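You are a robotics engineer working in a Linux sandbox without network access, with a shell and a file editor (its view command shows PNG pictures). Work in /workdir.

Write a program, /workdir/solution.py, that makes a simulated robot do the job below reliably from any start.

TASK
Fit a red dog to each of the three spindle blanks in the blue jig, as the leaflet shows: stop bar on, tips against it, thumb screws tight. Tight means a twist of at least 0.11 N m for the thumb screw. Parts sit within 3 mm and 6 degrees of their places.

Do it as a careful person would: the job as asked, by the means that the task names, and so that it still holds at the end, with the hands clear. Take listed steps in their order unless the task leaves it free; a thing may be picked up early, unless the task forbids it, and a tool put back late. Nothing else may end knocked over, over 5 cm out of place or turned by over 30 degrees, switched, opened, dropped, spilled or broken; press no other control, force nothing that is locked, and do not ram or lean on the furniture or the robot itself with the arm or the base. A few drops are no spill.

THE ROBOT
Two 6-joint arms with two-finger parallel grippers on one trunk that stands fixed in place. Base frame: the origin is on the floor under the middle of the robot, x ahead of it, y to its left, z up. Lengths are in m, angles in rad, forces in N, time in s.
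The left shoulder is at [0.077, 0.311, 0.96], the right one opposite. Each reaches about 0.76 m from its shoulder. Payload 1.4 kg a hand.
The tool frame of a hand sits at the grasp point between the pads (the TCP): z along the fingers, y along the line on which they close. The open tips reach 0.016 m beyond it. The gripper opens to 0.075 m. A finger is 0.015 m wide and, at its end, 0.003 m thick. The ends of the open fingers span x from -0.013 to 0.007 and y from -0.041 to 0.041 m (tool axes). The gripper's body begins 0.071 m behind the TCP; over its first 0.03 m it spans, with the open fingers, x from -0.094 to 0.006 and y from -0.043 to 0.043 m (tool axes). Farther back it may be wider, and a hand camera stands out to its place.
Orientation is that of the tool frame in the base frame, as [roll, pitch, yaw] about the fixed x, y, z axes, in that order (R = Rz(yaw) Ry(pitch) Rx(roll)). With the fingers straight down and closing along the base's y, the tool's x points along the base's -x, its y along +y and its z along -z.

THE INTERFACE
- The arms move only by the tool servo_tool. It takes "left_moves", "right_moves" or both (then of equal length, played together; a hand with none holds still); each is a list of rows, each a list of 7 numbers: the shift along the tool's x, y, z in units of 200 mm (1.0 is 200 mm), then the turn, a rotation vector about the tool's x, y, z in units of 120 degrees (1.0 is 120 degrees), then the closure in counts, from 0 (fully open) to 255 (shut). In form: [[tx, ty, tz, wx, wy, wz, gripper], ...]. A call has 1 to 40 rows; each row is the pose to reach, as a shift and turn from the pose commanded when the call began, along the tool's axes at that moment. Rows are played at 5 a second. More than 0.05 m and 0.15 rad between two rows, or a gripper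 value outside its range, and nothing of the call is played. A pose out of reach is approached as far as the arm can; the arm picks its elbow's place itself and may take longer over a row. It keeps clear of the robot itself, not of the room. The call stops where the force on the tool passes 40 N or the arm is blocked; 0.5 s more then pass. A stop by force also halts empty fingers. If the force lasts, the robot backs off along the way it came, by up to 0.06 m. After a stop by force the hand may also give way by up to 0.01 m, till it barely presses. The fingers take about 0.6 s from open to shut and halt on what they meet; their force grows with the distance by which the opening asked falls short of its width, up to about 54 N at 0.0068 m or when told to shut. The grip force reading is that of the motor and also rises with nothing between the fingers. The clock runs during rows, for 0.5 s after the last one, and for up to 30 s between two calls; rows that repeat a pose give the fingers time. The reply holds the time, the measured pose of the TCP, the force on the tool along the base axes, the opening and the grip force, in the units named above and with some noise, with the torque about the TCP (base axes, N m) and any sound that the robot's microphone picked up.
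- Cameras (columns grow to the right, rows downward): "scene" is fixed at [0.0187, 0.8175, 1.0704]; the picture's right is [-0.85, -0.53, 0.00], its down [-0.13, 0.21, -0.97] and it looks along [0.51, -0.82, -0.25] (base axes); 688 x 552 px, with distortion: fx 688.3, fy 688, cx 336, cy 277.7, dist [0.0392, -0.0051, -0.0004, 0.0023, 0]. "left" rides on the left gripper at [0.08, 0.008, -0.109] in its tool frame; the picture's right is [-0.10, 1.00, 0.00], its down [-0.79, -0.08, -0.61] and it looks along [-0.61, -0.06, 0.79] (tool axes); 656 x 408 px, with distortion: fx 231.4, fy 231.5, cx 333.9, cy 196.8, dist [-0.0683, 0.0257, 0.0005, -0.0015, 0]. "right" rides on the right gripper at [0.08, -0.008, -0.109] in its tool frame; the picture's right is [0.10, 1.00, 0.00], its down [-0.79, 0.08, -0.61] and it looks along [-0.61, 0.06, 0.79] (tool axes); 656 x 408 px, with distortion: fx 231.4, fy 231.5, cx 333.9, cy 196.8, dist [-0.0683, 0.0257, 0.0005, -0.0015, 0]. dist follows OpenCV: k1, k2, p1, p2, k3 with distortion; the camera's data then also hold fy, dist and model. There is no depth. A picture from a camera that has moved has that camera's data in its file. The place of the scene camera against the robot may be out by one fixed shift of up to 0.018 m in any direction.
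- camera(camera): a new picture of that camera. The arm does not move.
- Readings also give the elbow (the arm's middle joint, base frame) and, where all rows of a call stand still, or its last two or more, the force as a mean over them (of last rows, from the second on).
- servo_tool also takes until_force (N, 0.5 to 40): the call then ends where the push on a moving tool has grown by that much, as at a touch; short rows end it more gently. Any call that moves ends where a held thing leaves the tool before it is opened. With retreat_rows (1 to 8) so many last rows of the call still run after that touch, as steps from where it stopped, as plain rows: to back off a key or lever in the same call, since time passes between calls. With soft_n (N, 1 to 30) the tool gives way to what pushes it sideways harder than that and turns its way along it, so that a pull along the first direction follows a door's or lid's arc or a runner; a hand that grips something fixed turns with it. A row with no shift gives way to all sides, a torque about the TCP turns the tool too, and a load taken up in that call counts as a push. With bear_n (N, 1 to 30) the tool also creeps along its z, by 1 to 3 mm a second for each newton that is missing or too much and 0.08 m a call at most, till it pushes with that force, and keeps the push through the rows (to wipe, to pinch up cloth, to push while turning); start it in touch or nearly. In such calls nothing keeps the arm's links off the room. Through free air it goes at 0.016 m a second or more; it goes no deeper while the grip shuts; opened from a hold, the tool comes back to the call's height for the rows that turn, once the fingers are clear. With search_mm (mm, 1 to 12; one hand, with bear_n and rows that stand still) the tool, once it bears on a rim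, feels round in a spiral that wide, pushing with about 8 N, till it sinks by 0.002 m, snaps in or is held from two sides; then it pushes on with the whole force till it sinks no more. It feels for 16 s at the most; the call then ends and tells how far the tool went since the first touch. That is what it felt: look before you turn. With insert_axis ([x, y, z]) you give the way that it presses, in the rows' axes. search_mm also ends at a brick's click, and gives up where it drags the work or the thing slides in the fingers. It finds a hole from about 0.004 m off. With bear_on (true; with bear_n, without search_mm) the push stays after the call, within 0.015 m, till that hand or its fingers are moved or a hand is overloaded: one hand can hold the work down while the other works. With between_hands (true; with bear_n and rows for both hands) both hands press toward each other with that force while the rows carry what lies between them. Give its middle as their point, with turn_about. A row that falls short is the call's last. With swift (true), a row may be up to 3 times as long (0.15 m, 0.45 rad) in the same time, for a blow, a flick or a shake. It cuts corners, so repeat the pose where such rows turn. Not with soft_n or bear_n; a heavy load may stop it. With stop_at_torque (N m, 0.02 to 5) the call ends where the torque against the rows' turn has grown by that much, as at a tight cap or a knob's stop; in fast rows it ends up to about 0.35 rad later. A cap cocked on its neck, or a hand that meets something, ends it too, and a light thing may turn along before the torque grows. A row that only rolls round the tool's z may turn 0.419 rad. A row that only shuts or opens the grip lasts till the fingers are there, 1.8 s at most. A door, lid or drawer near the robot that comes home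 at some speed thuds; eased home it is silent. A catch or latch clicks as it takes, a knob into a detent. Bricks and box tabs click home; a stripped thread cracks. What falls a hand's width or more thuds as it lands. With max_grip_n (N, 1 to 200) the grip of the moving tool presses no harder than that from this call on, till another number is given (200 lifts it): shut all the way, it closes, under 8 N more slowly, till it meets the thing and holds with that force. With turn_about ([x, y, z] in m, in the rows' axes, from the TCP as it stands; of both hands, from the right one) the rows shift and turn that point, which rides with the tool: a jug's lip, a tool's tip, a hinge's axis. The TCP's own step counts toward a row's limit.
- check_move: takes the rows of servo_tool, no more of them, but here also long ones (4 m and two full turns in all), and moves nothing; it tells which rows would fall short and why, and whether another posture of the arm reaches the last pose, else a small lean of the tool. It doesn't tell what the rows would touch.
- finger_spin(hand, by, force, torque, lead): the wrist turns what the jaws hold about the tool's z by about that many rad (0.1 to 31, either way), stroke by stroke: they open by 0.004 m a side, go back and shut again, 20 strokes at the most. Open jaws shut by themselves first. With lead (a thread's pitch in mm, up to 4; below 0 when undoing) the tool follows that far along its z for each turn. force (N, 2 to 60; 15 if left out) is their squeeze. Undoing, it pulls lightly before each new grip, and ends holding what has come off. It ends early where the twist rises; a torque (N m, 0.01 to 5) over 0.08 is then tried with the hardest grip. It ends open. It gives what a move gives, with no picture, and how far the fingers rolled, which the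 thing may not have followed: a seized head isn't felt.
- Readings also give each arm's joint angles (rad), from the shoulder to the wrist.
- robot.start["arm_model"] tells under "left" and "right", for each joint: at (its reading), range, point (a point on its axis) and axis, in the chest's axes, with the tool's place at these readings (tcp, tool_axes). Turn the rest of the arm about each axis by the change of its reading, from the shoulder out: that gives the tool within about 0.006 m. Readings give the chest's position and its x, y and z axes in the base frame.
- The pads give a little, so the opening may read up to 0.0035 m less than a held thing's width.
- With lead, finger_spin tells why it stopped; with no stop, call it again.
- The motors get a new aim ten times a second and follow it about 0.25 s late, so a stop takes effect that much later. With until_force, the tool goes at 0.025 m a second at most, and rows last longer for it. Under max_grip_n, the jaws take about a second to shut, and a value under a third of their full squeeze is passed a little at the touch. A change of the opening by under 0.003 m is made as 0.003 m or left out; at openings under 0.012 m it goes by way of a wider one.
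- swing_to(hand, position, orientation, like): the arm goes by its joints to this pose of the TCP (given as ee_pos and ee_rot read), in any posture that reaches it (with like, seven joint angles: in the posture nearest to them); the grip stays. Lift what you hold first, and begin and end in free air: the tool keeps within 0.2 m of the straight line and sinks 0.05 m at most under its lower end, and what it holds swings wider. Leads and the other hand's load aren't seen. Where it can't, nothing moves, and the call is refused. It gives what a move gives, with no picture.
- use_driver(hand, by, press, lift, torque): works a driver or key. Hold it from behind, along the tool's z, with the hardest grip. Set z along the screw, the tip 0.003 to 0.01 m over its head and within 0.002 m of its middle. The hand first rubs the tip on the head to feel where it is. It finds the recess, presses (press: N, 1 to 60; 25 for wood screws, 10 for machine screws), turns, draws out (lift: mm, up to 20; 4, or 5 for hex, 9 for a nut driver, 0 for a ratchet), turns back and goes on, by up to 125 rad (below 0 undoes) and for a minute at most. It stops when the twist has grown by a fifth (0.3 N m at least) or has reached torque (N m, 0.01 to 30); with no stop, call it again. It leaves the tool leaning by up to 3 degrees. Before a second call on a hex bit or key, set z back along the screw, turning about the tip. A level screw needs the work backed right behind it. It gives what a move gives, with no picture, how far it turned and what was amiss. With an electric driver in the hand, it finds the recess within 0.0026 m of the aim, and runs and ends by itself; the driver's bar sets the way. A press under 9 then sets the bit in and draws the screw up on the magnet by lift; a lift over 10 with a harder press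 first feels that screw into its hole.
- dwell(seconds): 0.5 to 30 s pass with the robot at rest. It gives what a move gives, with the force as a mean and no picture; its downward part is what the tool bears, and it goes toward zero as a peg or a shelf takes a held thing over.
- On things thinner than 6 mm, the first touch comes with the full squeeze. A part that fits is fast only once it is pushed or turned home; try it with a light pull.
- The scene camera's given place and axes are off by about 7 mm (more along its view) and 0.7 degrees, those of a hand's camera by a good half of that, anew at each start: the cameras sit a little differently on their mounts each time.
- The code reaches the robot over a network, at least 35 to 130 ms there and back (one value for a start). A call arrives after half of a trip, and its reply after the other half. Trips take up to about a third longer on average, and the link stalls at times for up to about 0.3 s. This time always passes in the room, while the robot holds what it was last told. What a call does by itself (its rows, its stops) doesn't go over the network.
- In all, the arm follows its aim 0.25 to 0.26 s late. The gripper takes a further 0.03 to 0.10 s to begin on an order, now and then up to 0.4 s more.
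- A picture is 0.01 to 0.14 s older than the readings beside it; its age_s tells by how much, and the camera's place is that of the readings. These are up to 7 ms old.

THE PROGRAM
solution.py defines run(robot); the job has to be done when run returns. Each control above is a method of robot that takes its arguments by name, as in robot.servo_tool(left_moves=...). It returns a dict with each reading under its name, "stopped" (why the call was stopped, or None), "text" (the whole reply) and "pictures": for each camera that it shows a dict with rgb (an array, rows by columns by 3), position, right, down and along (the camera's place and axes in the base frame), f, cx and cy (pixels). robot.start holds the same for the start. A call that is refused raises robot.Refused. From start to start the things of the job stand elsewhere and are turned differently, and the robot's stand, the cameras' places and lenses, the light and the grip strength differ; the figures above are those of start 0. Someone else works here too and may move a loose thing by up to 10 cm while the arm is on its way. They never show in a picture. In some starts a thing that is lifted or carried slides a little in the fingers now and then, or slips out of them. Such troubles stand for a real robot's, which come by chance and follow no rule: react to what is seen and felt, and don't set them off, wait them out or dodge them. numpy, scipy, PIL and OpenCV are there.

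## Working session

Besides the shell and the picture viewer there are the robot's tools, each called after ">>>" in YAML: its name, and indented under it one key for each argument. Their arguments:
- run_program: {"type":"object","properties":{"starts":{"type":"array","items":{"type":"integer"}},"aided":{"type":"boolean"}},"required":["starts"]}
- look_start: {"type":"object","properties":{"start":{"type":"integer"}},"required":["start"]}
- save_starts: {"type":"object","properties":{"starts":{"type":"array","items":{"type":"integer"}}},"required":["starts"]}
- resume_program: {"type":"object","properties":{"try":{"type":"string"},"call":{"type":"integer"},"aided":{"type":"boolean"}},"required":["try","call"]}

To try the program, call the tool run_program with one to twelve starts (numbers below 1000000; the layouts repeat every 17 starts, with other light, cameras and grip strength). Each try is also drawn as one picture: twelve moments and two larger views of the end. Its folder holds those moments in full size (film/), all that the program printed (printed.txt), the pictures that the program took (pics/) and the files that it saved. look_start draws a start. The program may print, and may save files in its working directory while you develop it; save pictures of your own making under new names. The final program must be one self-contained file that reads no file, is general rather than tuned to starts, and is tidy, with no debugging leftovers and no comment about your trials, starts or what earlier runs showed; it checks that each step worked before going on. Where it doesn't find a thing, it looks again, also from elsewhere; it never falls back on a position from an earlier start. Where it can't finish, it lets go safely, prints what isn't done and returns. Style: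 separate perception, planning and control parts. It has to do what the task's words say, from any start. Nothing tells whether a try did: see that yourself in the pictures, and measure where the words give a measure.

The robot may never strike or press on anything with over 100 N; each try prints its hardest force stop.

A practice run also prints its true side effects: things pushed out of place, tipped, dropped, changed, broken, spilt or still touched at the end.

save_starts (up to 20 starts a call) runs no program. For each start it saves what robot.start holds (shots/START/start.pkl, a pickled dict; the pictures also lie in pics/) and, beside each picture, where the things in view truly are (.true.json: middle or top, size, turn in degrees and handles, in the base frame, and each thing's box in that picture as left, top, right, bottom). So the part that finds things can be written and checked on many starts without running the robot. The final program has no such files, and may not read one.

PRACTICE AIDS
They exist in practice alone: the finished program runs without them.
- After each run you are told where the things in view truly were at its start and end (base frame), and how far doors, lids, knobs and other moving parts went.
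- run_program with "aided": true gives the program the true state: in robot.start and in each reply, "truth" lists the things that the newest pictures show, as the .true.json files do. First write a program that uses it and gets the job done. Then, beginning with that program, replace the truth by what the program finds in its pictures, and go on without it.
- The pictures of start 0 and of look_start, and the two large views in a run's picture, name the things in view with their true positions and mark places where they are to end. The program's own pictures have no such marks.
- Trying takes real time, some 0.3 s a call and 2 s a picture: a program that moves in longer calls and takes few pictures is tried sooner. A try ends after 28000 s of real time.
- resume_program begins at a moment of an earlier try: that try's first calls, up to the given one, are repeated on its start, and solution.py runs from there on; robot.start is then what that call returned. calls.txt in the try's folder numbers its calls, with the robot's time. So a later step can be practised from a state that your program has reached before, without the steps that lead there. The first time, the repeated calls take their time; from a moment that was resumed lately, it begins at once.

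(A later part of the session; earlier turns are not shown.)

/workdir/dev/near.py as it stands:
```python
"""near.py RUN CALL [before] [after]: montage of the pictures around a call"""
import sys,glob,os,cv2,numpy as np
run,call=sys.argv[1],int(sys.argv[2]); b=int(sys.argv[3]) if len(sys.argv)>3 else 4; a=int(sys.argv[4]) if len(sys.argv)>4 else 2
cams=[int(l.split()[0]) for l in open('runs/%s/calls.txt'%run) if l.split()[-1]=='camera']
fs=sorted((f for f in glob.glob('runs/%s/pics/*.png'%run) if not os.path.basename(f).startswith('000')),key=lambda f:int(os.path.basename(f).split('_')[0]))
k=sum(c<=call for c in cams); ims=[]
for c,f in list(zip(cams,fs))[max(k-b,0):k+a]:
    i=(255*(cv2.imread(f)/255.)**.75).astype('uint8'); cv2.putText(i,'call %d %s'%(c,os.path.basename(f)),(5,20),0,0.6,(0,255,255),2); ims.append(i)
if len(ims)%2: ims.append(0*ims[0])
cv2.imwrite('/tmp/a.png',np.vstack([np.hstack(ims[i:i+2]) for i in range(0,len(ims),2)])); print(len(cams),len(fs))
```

```bash
cd /workdir; ls runs | tr '\n' ' '; echo; for k in blank; do for r in runs/03[0-5]* runs/042*; do [ -f $r/notes.txt ] && grep -H "adopt $k" $r/notes.txt | awk '$4>0.5 {print}' | sed 's/runs\///; s/\/notes.txt//' | awk -v r=$r '{ if ($5<330 || $4<0.62) print }'; done; done | cut -c1-150 | head -150
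```

```text
002_start15 003_start0 004_start3 005_start12 006_start12 007_start12 008_start0 008_start2 009_start1 009_start10 009_start12 009_start14 009_start15 009_start16 009_start4 009_start5 009_start7 009_start8 010_start0 010_start4 011_start0 012_start0 013_start0 014_start0 015_start0 016_start0 017_start0 018_start0 018_start4 019_start0 020_start0 021_start0 022_start0 023_start0 024_start0 025_start0 026_start0 026_start5 027_start5 028_start5 029_start5 030_start0 030_start5 031_start5 032_start5 033_start0 033_start1 033_start2 033_start3 034_start10 034_start4 034_start6 034_start7 034_start8 034_start9 035_start11 035_start13 035_start19 035_start24 035_start25 035_start27 035_start29 035_start31 035_start32 035_start33 036_start34 036_start35 036_start36 036_start37 036_start38 036_start39 036_start40 036_start41 036_start43 036_start50 037_start41 038_start41 039_start41 040_start37 041_start37 042_start40 042_start41 042_start42 042_start44 042_start45 042_start46 042_start47 042_start48 042_start49 042_start51 
034_start8:#343 adopt blank 0.8582 179 [ 424.2 -302.   767.2] rpy [   1.1   89.1 -114.3]
034_start8:#343 adopt blank 0.5546 346 [ 534.8 -157.9  786.6] rpy [-179.4   90.    73.3]
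034_start8:#395 adopt blank 0.6409 248 [ 540.3 -147.5  782.8] rpy [-0.1 88.5 72.5]
034_start8:#405 adopt blank 0.52 225 [ 498.2 -117.5  826.8] rpy [177.9  89.9  -3.8]
034_start8:#419 adopt blank 0.532 245 [541.6 -52.1 797. ] rpy [-179.5   89.6  179.4]
034_start8:#429 adopt blank 0.7075 318 [ 752.3 -214.9  749.1] rpy [  2.9  89.6 -94.3]
035_start19:#327 adopt blank 0.5893 431 [ 518.4 -348.3  770.4] rpy [  9.6  89.8 -94.7]
042_start40:#361 adopt blank 0.5519 445 [ 560.3 -219.4  770.3] rpy [  0.8  89.8 -98.6]
042_start40:#361 adopt blank 0.5553 445 [ 560.3 -219.4  770.3] rpy [  0.1  89.8 -99.3]
042_start40:#361 adopt blank 0.5595 445 [ 560.3 -219.4  770.3] rpy [  3.3  89.8 -96.1]
042_start40:#361 adopt blank 0.5595 445 [ 560.3 -219.4  770.3] rpy [  4.2  89.8 -95.2]
042_start40:#361 adopt blank 0.54 110 [ 510.2 -605.4  750.9] rpy [179.7  86.4  90.1]
042_start40:#378 adopt blank 0.5629 448 [ 560.1 -219.2  770.4] rpy [  -1.5   89.9 -101. ]
042_start40:#378 adopt blank 0.567 448 [ 560.1 -219.2  770.3] rpy [  -2.4   89.9 -101.8]
042_start40:#378 adopt blank 0.5709 446 [ 560.2 -218.3  770.3] rpy [ 15.2  89.8 -84.2]
042_start40:#378 adopt blank 0.5636 448 [ 560.1 -219.2  770.4] rpy [  -1.7   89.9 -101.2]
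042_start40:#378 adopt blank 0.8677 82 [ 503.7 -492.8  783.7] rpy [-154.2   74.5  117.9]
042_start40:#388 adopt blank 0.9926 58 [ 376.3 -506.7  775.6] rpy [179.4  68.6  44.3]
042_start40:#398 adopt blank 0.6576 161 [ 566.3 -218.1  765.6] rpy [   1.6   87.5 -100.9]
042_start47:#276 adopt blank 0.7923 196 [ 405.9 -240.6  770.4] rpy [  0.8  89.3 -83.9]
042_start49:#829 adopt blank 0.6032 172 [ 578.8 -198.8  766.8] rpy [-179.7   72.8  151.1]
042_start49:#842 adopt blank 0.7268 68 [ 679.8 -326.1  744.9] rpy [-177.7   86.7 -111.9]
042_start49:#852 adopt blank 0.5518 155 [ 656.3 -378.4  747.6] rpy [   8.3   89.9 -102.6]
042_start49:#852 adopt blank 0.5202 41 [ 578.6 -406.5  758.7] rpy [ -5.7  74.8 131.5]
042_start49:#862 adopt blank 0.7172 99 [ 538.3 -409.1  746.9] rpy [158.7  88.8 136.1]
042_start49:#869 adopt blank 0.5272 101 [ 567.6 -422.1  743.6] rpy [-173.3   86.3  -12.1]
042_start49:#879 adopt blank 0.6602 125 [ 357.2 -564.3  759.8] rpy [-158.8   72.9  108.1]
042_start49:#917 adopt blank 0.6803 147 [ 193.7 -237.4  750.3] rpy [-0.3 86.7 85.2]
042_start49:#917 adopt blank 0.655 177 [ 249.4 -246.3  794.8] rpy [-179.4   51.5    7.2]
042_start49:#924 adopt blank 0.64 75 [ 216.3 -179.5  778. ] rpy [ -0.7  61.4 -18.4]
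042_start49:#938 adopt blank 0.6592 142 [ 403.8 -101.8  775.7] rpy [ 177.    62.2 -132.6]
042_start49:#948 adopt blank 0.8486 76 [ 597.6 -272.3  776. ] rpy [-169.7   79.7  167.6]
042_start49:#958 adopt blank 0.5197 127 [ 357.1 -613.3  750.9] rpy [178.3  84.7  70.6]
042_start49:#958 adopt blank 0.75 116 [ 386.3 -545.7  762.3] rpy [-171.6   77.2   67.8]
042_start49:#968 adopt blank 0.5001 263 [ 336.7 -584.4  800.9] rpy [177.1  35.3  52.6]
042_start49:#1006 adopt blank 0.6091 55 [510.8 151.7 756.1] rpy [ 176.2   81.1 -110.1]
042_start49:#1024 adopt blank 0.6809 141 [198.7 -54.4 749.9] rpy [-178.7   89.   -87.7]
042_start49:#1031 adopt blank 0.5175 201 [402.6 -41.6 781.4] rpy [-177.    63.1  128.1]
042_start49:#1038 adopt blank 0.5268 38 [ 614.9 -342.1  763.9] rpy [179.9  84.   69.3]
042_start49:#1059 adopt blank 0.7766 94 [ 537.9 -154.5  776.6] rpy [  1.1  71.4 148.8]
042_start49:#1077 adopt blank 0.7681 85 [ 516.6 -400.3  746.7] rpy [168.1  88.9 147.2]
042_start49:#1084 adopt blank 0.7006 89 [ 565.6 -210.   754. ] rpy [-176.6   81.9 -149.5]
042_start49:#1094 adopt blank 0.8449 64 [ 623.8 -287.5  773.7] rpy [  4.4  78.2 170. ]
042_start49:#1104 adopt blank 0.7564 86 [ 653.9 -382.6  747.8] rpy [178.   86.9  70.6]
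```

```bash
cd /workdir; grep -v "locate\|stroke \|depth" runs/042_start51/notes.txt | cut -c1-200 | sed -n '20,200p'
```

```text
#108 adopt bar 0.9889 360 [542.4 287.9 761.8] rpy [ 0.1  6.5 -3.8]
#108 rake left inf inf
stop bar: there is no way to grip the bar
checkpoint 108 setback clock 302.6 cpu 167
#118 adopt bar 0.9932 293 [543.2 287.9 761.1] rpy [ 0.1 -0.  -3.7]
#118 rake left inf 10.52
#135 approach rot [ 1.39  3.53 -0.18] mm [-18.68  -1.31  42.67]
#136 raked rot [8.9  3.33 2.21] mm [-17.3   48.51  39.05] [-3.   6.3 15.5]
#145 adopt bar 0.9477 172 [549.3 324.  761.5] rpy [-179.7   -3.5  175.7]
#145 rake left inf 10.22
#162 approach rot [ 0.19 -0.38 -0.24] mm [ 1.54 -1.8   0.15]
#163 raked rot [ 1.22 -0.52  0.03] mm [1.72 6.05 1.73] [-1.8  1.1  1.9]
#172 adopt bar 0.9744 351 [545.7 265.1 761.3] rpy [ 0.2 -0.7 -4.8]
#172 rake left inf inf
stop bar: there is no way to grip the bar
checkpoint 172 setback clock 499.7 cpu 265
#182 adopt bar 0.9516 351 [545.  265.1 761.6] rpy [ 0.1  5.2 -4.9]
#182 rake left inf 10.31
#199 approach rot [ 0.17 -1.04 -0.12] mm [4.02 1.18 2.2 ]
#200 raked rot [1.18 0.04 0.58] mm [0.16 6.78 1.08] [-0.9  0.4  2.3]
#209 adopt bar 0.504 300 [544.4 245.4 760.9] rpy [  0.    0.8 175.3]
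#209 adopt bar 0.509 246 [544.3 245.4 761. ] rpy [ -0.1   0.5 175.4]
#209 adopt bar 0.509 246 [544.3 245.4 761. ] rpy [ -0.1   0.5 175.4]
#209 adopt bar 0.5086 248 [544.3 245.5 761. ] rpy [ 0.1 -0.4 -4.6]
stop bar: the bar is not where it was
checkpoint 209 setback clock 616.3 cpu 321
#212 search bar [0.54 0.21]
#219 adopt bar 0.9085 306 [543.4 245.3 761.6] rpy [ 0.2  4.4 -4.6]
#226 adopt bar 0.9905 420 [544.3 245.6 760.8] rpy [ 0.1  0.4 -4.7]
#226 rake left inf 8.601
#233 approach rot [-0.3   0.41  0.11] mm [-0.14  1.33  0.08]
#234 raked rot [-2.22  1.3  -0.67] mm [ -5.06 -13.4   -6.98] [-3.4  0.6 -0.1]
#243 adopt bar 0.7379 355 [552.  251.7 760.2] rpy [  -0.1   -0.6 -174.9]
#243 adopt dog 0.8 370 [517.4 281.8 798.8] rpy [  0.   -0.2 -97.2]
#243 adopt dog 0.8072 166 [510.8 223.6 798.9] rpy [-0.4  0.  82.9]
#243 plan left 2.219 True [ 0.  10.7 14.5] rpy [180.  24. -90.] (0.07 1.05 1.1 0.94 1.15 -1.4)
#260 approach rot [-0.11 -0.12  0.21] mm [ 0.65  1.34 -0.52]
#261 gap 0.0155 0.016 rot [-0.11 -0.27  0.28] mm [1.46 1.46 0.41]
#263 hold ((0.97 194) (0.97 194) (0.98 194) (0.97 191)) rot [ 0.5  -0.23 -0.37] mm [ 1.26 -0.19  0.65]
#274 bar miss [ -0.27  -0.01 -12.59]
#280 confirm bar True rot [ 2.06  0.06 -0.15] mm [0.3  0.1  0.15]
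checkpoint 280 stop_bar clock 795.4 cpu 386
#288 adopt dog 0.8427 356 [509.5 221.8 798.7] rpy [ 0.6 -0.3 82.2]
#288 adopt dog 0.8211 190 [523.5 340.8 800. ] rpy [ -1.3   0.8 -97.5]
#288 plan left 0.5672 True [-0.   3.8  7.9] rpy [180.  36.  90.] (0.18 0.56 1.97 0.02 1.6 0.04)
#295 approach rot [-0.16  0.04  0.14] mm [-0.3   1.37 -0.22]
#296 gap 0.0118 0.0118 rot [-0.14  0.15  0.14] mm [-0.41  1.28 -0.19]
#298 hold ((0.9 147) (0.94 141) (0.98 157) (0.87 171)) rot [ 0.92 -3.5   0.83] mm [-1.18 -0.04  0.18]
#309 tip miss [3.21 0.32 0.09] [-0.72  0.69  0.  ] (0.4 0.81 1.41 0.3 1.78 0.41)
#317 tip miss [ 0.14 -0.09 -2.01] [-0.69 -0.72  0.  ] (0.47 0.88 1.28 0.44 1.92 0.39)
#318 dog down rot [ 0.12 -0.14 -0.18] mm [ 0.41 -0.3   8.65] [-1.7  2.1  5.4]
#323 confirm dog True rot [0.97 0.62 0.75] mm [-0.11  0.52  0.31]
checkpoint 323 far_dog clock 870.0 cpu 405
#331 adopt dog 0.7831 332 [523.9 339.9 799.5] rpy [  0.7  -5.  -96.6]
#331 plan left 0.4545 True [ 0.  -2.4  8.6] rpy [180.  24. -90.] (-0.14 0.71 1.62 0.43 1.38 -0.2)
#348 approach rot [ 0.17 -0.59  0.22] mm [1.94 2.45 2.98]
#349 gap 0.0115 0.0118 rot [ 0.52 -0.65  0.39] mm [2.22 3.75 3.19]
#351 hold ((0.96 183) (0.9 178) (0.86 152) (0.85 202)) rot [0.6  2.65 0.71] mm [ 2.49 -0.19 -4.3 ]
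#362 tip miss [-0.81  0.76 -1.37] [-0.72  0.69  0.  ] (0.43 0.72 1.51 0.42 1.74 0.44)
#363 dog down rot [-0.08  0.01  0.06] mm [ 0.28 -0.47 -1.27] [ 0.1 -0.1  4.3]
#368 confirm dog True rot [ 0.26  0.28 -0.04] mm [-0.43  0.17  0.21]
checkpoint 368 middle_dog clock 951.2 cpu 423
#376 adopt dog 0.7879 330 [517.  281.7 798.6] rpy [ -0.3   0.3 -97. ]
#376 plan left 0.4185 True [ 0.  -0.8  6.9] rpy [180.   6. -90.] (0.05 0.97 1.13 0.97 1.56 -0.07)
#389 approach rot [-0.   -0.05 -0.05] mm [ 0.68 -1.31 -0.16]
#390 gap 0.0118 0.0118 rot [-0.   -0.05 -0.05] mm [ 0.79 -1.4  -0.16]
#392 hold ((0.95 153) (0.93 144) (0.94 139) (0.8 123)) rot [-0.13  1.14  1.66] mm [-0.23  0.01  0.67]
#403 tip miss [-0.1   0.8  -1.46] [-0.72  0.69  0.  ] (0.42 0.8 1.32 0.87 1.57 0.47)
#404 dog down rot [ 0.01 -0.15 -0.15] mm [ 0.53 -0.21  4.64] [ 0.8 -0.6  4.4]
#409 confirm dog True rot [ 0.46 -0.56 -1.07] mm [-0.23  0.44  0.28]
checkpoint 409 near_dog clock 1015.5 cpu 434
#417 adopt blank 0.6439 483 [ 558.5 -198.   770.1] rpy [  -4.2   89.9 -109.8]
#417 plan right 1.001 True [ 7.6  0.  -7.5] rpy [180. -66. 180.] (0.17 1.05 1.09 0.83 1.19 -1.09)
#434 approach rot [ 0.06  0.35 -0.11] mm [-0.9  -1.99 -0.39]
#435 gap 0.007 0.008 rot [ 0.02  0.2  -0.18] mm [-0.11 -2.07 -0.3 ]
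#437 hold ((0.94 136) (0.82 136) (0.79 133) (0.82 136)) rot [0.11 0.35 0.24] mm [ 0.91 -0.03 -1.01]
#446 slid rot [0.19 0.21 0.44] mm [-2.54  3.63  0.5 ] [-1.5 -1.5  1.1]
#451 confirm blank True rot [-0.41 -0.01 -0.19] mm [-0.44  1.77  0.78]
#457 pushed rot [-1.16  0.25 -0.69] mm [0.23 2.22 0.36] [-0.3 -1.7  0.8]
#466 short -0.00075
checkpoint 466 far_blank clock 1123.6 cpu 453
#474 adopt blank 0.7254 437 [ 510.2 -184.6  770.3] rpy [ -27.6   90.  -133.4]
#474 plan right 0.5355 True [ 4.7  0.  -8.2] rpy [180. -72. 180.] (0.25 0.91 1.37 0.73 1.3 -1.02)
#491 approach rot [-0.15  0.07 -0.23] mm [ 0.65 -2.3  -0.01]
#492 gap 0.007 0.008 rot [-0.1   0.22 -0.23] mm [ 0.06 -2.22  0.09]
#494 hold ((0.77 141) (0.77 142) (0.8 142) (0.62 143)) rot [0.01 0.65 0.04] mm [0.33 0.1  1.72]
#503 slid rot [ 0.4  -0.25  0.27] mm [-1.81  2.18  0.3 ] [-1.8 -2.7  0.9]
#508 confirm blank True rot [-0.5  -0.01 -0.33] mm [ 0.19  0.33 -0.27]
#514 pushed rot [-1.25  0.26 -0.22] mm [0.13 1.71 0.53] [-1.8 -2.2  0.5]
#523 short 0.0005
checkpoint 523 middle_blank clock 1234.7 cpu 473
#531 adopt blank 0.7207 444 [ 606.5 -210.6  770.3] rpy [  -5.9   89.9 -111.4]
#531 plan right 0.484 True [ 4.7  0.  -8.2] rpy [180. -72. 180.] (0.21 1.02 1.21 0.51 1.43 -1.12)
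#548 approach rot [ 0.2  -0.49  0.38] mm [1.71 2.49 0.98]
#549 gap 0.007 0.008 rot [ 0.19 -0.21  0.47] mm [0.63 2.36 0.5 ]
#551 hold ((0.86 147) (0.7 145) (0.8 142) (0.56 144)) rot [ 0.18 -0.07  0.55] mm [-0.61 -0.03 -0.43]
#560 slid rot [0.62 0.08 0.31] mm [-0.91  3.07  0.08] [-1.1 -1.4  1.6]
#565 confirm blank True rot [ 0.09  0.   -0.3 ] mm [0.2  2.02 0.04]
#571 pushed rot [-1.47  0.52 -0.18] mm [-0.72  1.16  1.14] [-3.8 -2.4  0. ]
#580 short -0.00075
checkpoint 580 near_blank clock 1340.8 cpu 489
#587 short -0.0005
checkpoint 587 far_tip clock 1354.1 cpu 493
#594 adopt screw 0.7587 373 [350.7 363.9 752.9] rpy [ -26.1   89.5 -159.8]
#594 plan left 2.474 True [8.4 0.  3.5] rpy [180. -60. 180.] (-0.12 0.35 2.53 -0.13 1.89 0.6)
#603 approach rot [-0.11  0.22  0.22] mm [-0.54  1.    0.7 ]
#604 gap 0.0207 0.022 rot [-0.09  0.08  0.27] mm [-0.03  1.03  0.77]
#606 hold ((0.93 57) (0.76 66) (0.93 57) (0.89 65)) rot [-0.12  0.25 -0.2 ] mm [-0.05 -0.   -0.91]
#617 tip miss [-0.84  0.42 -0.95] [-0.93  0.36  0.  ] (0.05 1.23 1.1 0.53 0.4 1.76)
   [#618 servo_tool: stops so far: 1, the hardest at 40 N | stopped in row 3 (left hand): the force on the tool passed its limit at 40 N (the readings are from after the stop); the commanded pose is n
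far thumb screw: the left arm was stopped (stopped in row 3 (left hand): the force on the tool passed its limit at 40 N (the readings are from after the stop); the commanded pose is now the measured o
checkpoint 619 setback clock 1409.0 cpu 501
#624 hold ((0.81 32) (0.88 80) (0.89 81) (0.75 52)) rot [-0.06 -3.86 -0.04] mm [ 1.08 -0.23  4.39]
#625 hold ((0.92 79) (0.94 79) (0.89 79) (0.89 80)) rot [-0.3   0.64 -0.77] mm [ 0.49  0.02 -0.67]
#625 aside
#637 adopt screw 0.6991 381 [335.8  59.5 751.5] rpy [138.   89.9   1.2]
#637 adopt screw 0.7108 325 [365.7 188.5 751.8] rpy [ 19.7  89.8 126.9]
#637 plan left 0.8277 True [-5.4  0.   4.5] rpy [180.  54. 180.] (1.09 0.9 1.77 0.67 2.14 -1.24)
#654 approach rot [ 0.56 -0.39  0.  ] mm [0.89 1.05 2.43]
#655 gap 0.0207 0.022 rot [ 0.59 -0.35 -0.08] mm [1.09 1.05 2.61]
#657 hold ((0.81 124) (0.8 127) (0.74 110) (0.87 136)) rot [-0.25  2.84  0.35] mm [-0.25 -0.64  3.97]
#668 tip miss [-0.24  1.87 -0.6 ] [-0.93  0.36  0.  ] (0.18 0.77 1.68 -0.13 0.8 -0.61)
#676 tip miss [-1.02  1.36 -6.58] [-0.93  0.36  0.  ] (0.19 0.77 1.69 -0.14 0.82 -0.61)
#682 confirm screw True rot [-1.31 -0.52  0.  ] mm [-0.72  2.06  0.15]
#682 strokes left 13.4 20
checkpoint 839 far_thumb_screw clock 1851.1 cpu 530
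#846 short -0.0005
checkpoint 846 middle_tip clock 1864.5 cpu 534
#853 adopt screw 0.7302 368 [365.1 188.7 751.4] rpy [  2.2  88.9 111.1]
#853 plan left 1.266 True [8.4 0.  3.5] rpy [180. -60. 180.] (0.23 0.45 2.33 0.1 1.14 -0.95)
#870 approach rot [-0.01 -0.27 -0.48] mm [ 0.43 -1.47  0.16]
#871 gap 0.0207 0.022 rot [-0.13 -0.3  -0.47] mm [ 0.33 -1.49  0.16]
#873 hold ((0.97 59) (0.79 34) (0.94 52) (0.97 59)) rot [ 0.19 -0.05  0.33] mm [ 0.04 -0.03 -0.11]
#884 tip miss [-0.62  0.53  6.45] [-0.92  0.4   0.  ] (0.06 1.11 1.29 0.68 0.4 1.51)
#892 tip miss [1.6  0.11 8.31] [-0.92  0.4   0.  ] (0.06 1.12 1.27 0.68 0.39 1.5)
#900 tip miss [-8.44 -3.11 -0.39] [-0.96 -0.28  0.  ] (0.08 1.09 1.31 0.69 0.45 1.52)
#908 tip miss [ 2.27 -3.44 14.97] [-0.44  0.9   0.  ] (0.05 1.18 1.21 0.74 0.29 1.51)
#916 tip miss [ 3.44 -1.41  1.47] [-0.92  0.4   0.  ] (0.06 1.13 1.28 0.64 0.38 1.5)
middle thumb screw: the screw does not find its hole
checkpoint 917 setback clock 1962.4 cpu 548
#922 hold ((0.9 68) (0.76 51) (0.89 65) (0.87 63)) rot [-0.37  0.35 -0.81] mm [-0.25 -0.04  0.03]
#923 hold ((0.93 68) (0.73 45) (0.92 66) (0.92 63)) rot [0.   0.46 0.  ] mm [-0.21 -0.06  0.36]
#923 aside
#935 adopt screw 0.7173 379 [335.4  81.6 751.2] rpy [-148.2   90.    74. ]
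#935 plan left 0.8107 True [-6.6  0.   6.2] rpy [180.  54. 180.] (1.07 0.84 1.9 0.58 2.15 -1.28)
#944 approach rot [ 0.18 -0.06  0.24] mm [0.61 0.76 1.12]
#945 gap 0.0207 0.022 rot [0.24 0.01 0.2 ] mm [0.32 0.76 1.05]
#947 hold ((0.63 117) (0.87 129) (0.83 135) (0.66 121)) rot [ 0.05 -0.84 -0.08] mm [ 0.47 -0.6   2.76]
#958 tip miss [ 1.35  1.06 -0.08] [-0.92  0.4   0.  ] (0.24 0.59 1.94 -0.19 0.89 -0.62)
#966 tip miss [ 0.64 -0.42 -1.01] [-0.92  0.4   0.  ] (0.22 0.6 1.96 -0.26 0.83 -0.58)
#972 confirm screw True rot [-2.01 -0.68 -0.  ] mm [ 0.01  0.32 -0.13]
#972 strokes left 19.34 25
checkpoint 1109 middle_thumb_screw clock 2381.3 cpu 576
#1116 short -0.0005
checkpoint 1116 near_tip clock 2396.0 cpu 580
#1123 adopt screw 0.7432 370 [410.9 466.4 752.7] rpy [ 172.7   89.6 -171.9]
#1123 plan left 0.4889 False [-6.8  0.   1.9] rpy [180.  78. 180.] (-0.42 1.1 1.15 1.13 1.61 -0.12)
#1132 approach rot [-0.1   0.11  0.03] mm [0.13 0.6  1.03]
#1133 gap 0.0207 0.022 rot [-0.1   0.11  0.14] mm [0.24 0.7  1.03]
#1135 hold ((0.81 127) (0.79 126) (0.65 130) (0.68 134)) rot [-0.11  0.38  0.55] mm [-0.47  0.12  0.47]
#1135 aside
#1147 adopt screw 0.7739 376 [354.  501.7 752.8] rpy [ -9.1  89.1 127.1]
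#1147 plan left 0.5527 True [-5.4  0.   4.5] rpy [180.  54. 180.] (-0.99 0.83 1.92 0.53 0.99 1.34)
#1164 approach rot [-0.28 -0.35  0.21] mm [0.34 2.08 1.58]
#1165 gap 0.0207 0.022 rot [-0.24 -0.39  0.24] mm [0.62 2.19 1.56]
#1167 hold ((0.87 126) (0.87 129) (0.93 125) (0.84 109)) rot [-0.46 -5.09  0.64] mm [-1.22 -0.57 -0.91]
#1178 tip miss [ 3.07 -0.71  1.02] [-0.89  0.45  0.  ] (0.29 0.45 2.12 -0.19 0.94 -0.6)
#1186 tip miss [-0.42 -0.47 -6.75] [-0.89  0.45  0.  ] (0.29 0.45 2.17 -0.28 0.94 -0.57)
#1192 confirm screw True rot [ 0.24 -1.31  0.  ] mm [-0.35 -0.85 -0.15]
#1192 strokes left 22.93 25
checkpoint 1374 near_thumb_screw clock 2925.5 cpu 611
checkpoint 1375 end clock 2928.9 cpu 611
```

```bash
cd /workdir; grep -v "locate\|stroke \|depth\|sight" runs/042_start51/notes.txt | cut -c1-200 | sed -n '1,22p'; python3 dev/near.py 042_start51 136 4 4
```

```text
#64 adopt blank 0.8304 395 [ 510.5 -184.9  770.3] rpy [178.8  89.7  73.1]
#64 adopt blank 0.8308 526 [ 559.  -198.8  770.3] rpy [  -1.5   89.8 -107.3]
#64 adopt blank 0.8694 513 [ 607.5 -212.5  769.6] rpy [-160.6   90.    93.9]
#64 adopt bar 0.9717 777 [589.4 283.3 761.1] rpy [ 0.1 -0.3 -3.2]
#64 adopt dog 0.8326 442 [519.2 287.1 798.2] rpy [ 0.6  0.3 88.7]
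#64 adopt dog 0.8889 378 [516.  227.2 798.6] rpy [  0.4   0.1 -92.7]
#64 adopt dog 0.8715 498 [522.6 347.3 798.4] rpy [ 0.5  0.1 87. ]
#64 adopt screw 0.7594 532 [365.6 189.3 750.7] rpy [ -0.1  88.5 107.6]
#64 adopt screw 0.8653 475 [413.3 465.8 751.9] rpy [-175.8   89.6 -161.9]
#64 adopt screw 0.7613 356 [354.5 365.  752. ] rpy [111.7  89.4 -22.7]
checkpoint 64 finding_the_things clock 131.9 cpu 74
#71 adopt bar 0.9264 156 [540.3 290.1 759. ] rpy [-179.1    1.7   -4.1]
#71 rake left inf 10.26
#88 approach rot [1.4  4.04 0.19] mm [-20.3   0.6  32.3]
#89 raked rot [9.29 3.95 3.1 ] mm [-19.4   50.82  29.77] [-5.5  7.8 11.9]
#98 adopt bar 0.8052 313 [541.5 271.5 761.6] rpy [ -0.   -4.4 176.3]
#98 rake left inf inf
stop bar: there is no way to grip the bar
checkpoint 98 setback clock 255.3 cpu 136
#108 adopt bar 0.9889 360 [542.4 287.9 761.8] rpy [ 0.1  6.5 -3.8]
#108 rake left inf inf
stop bar: there is no way to grip the bar
300 300
```

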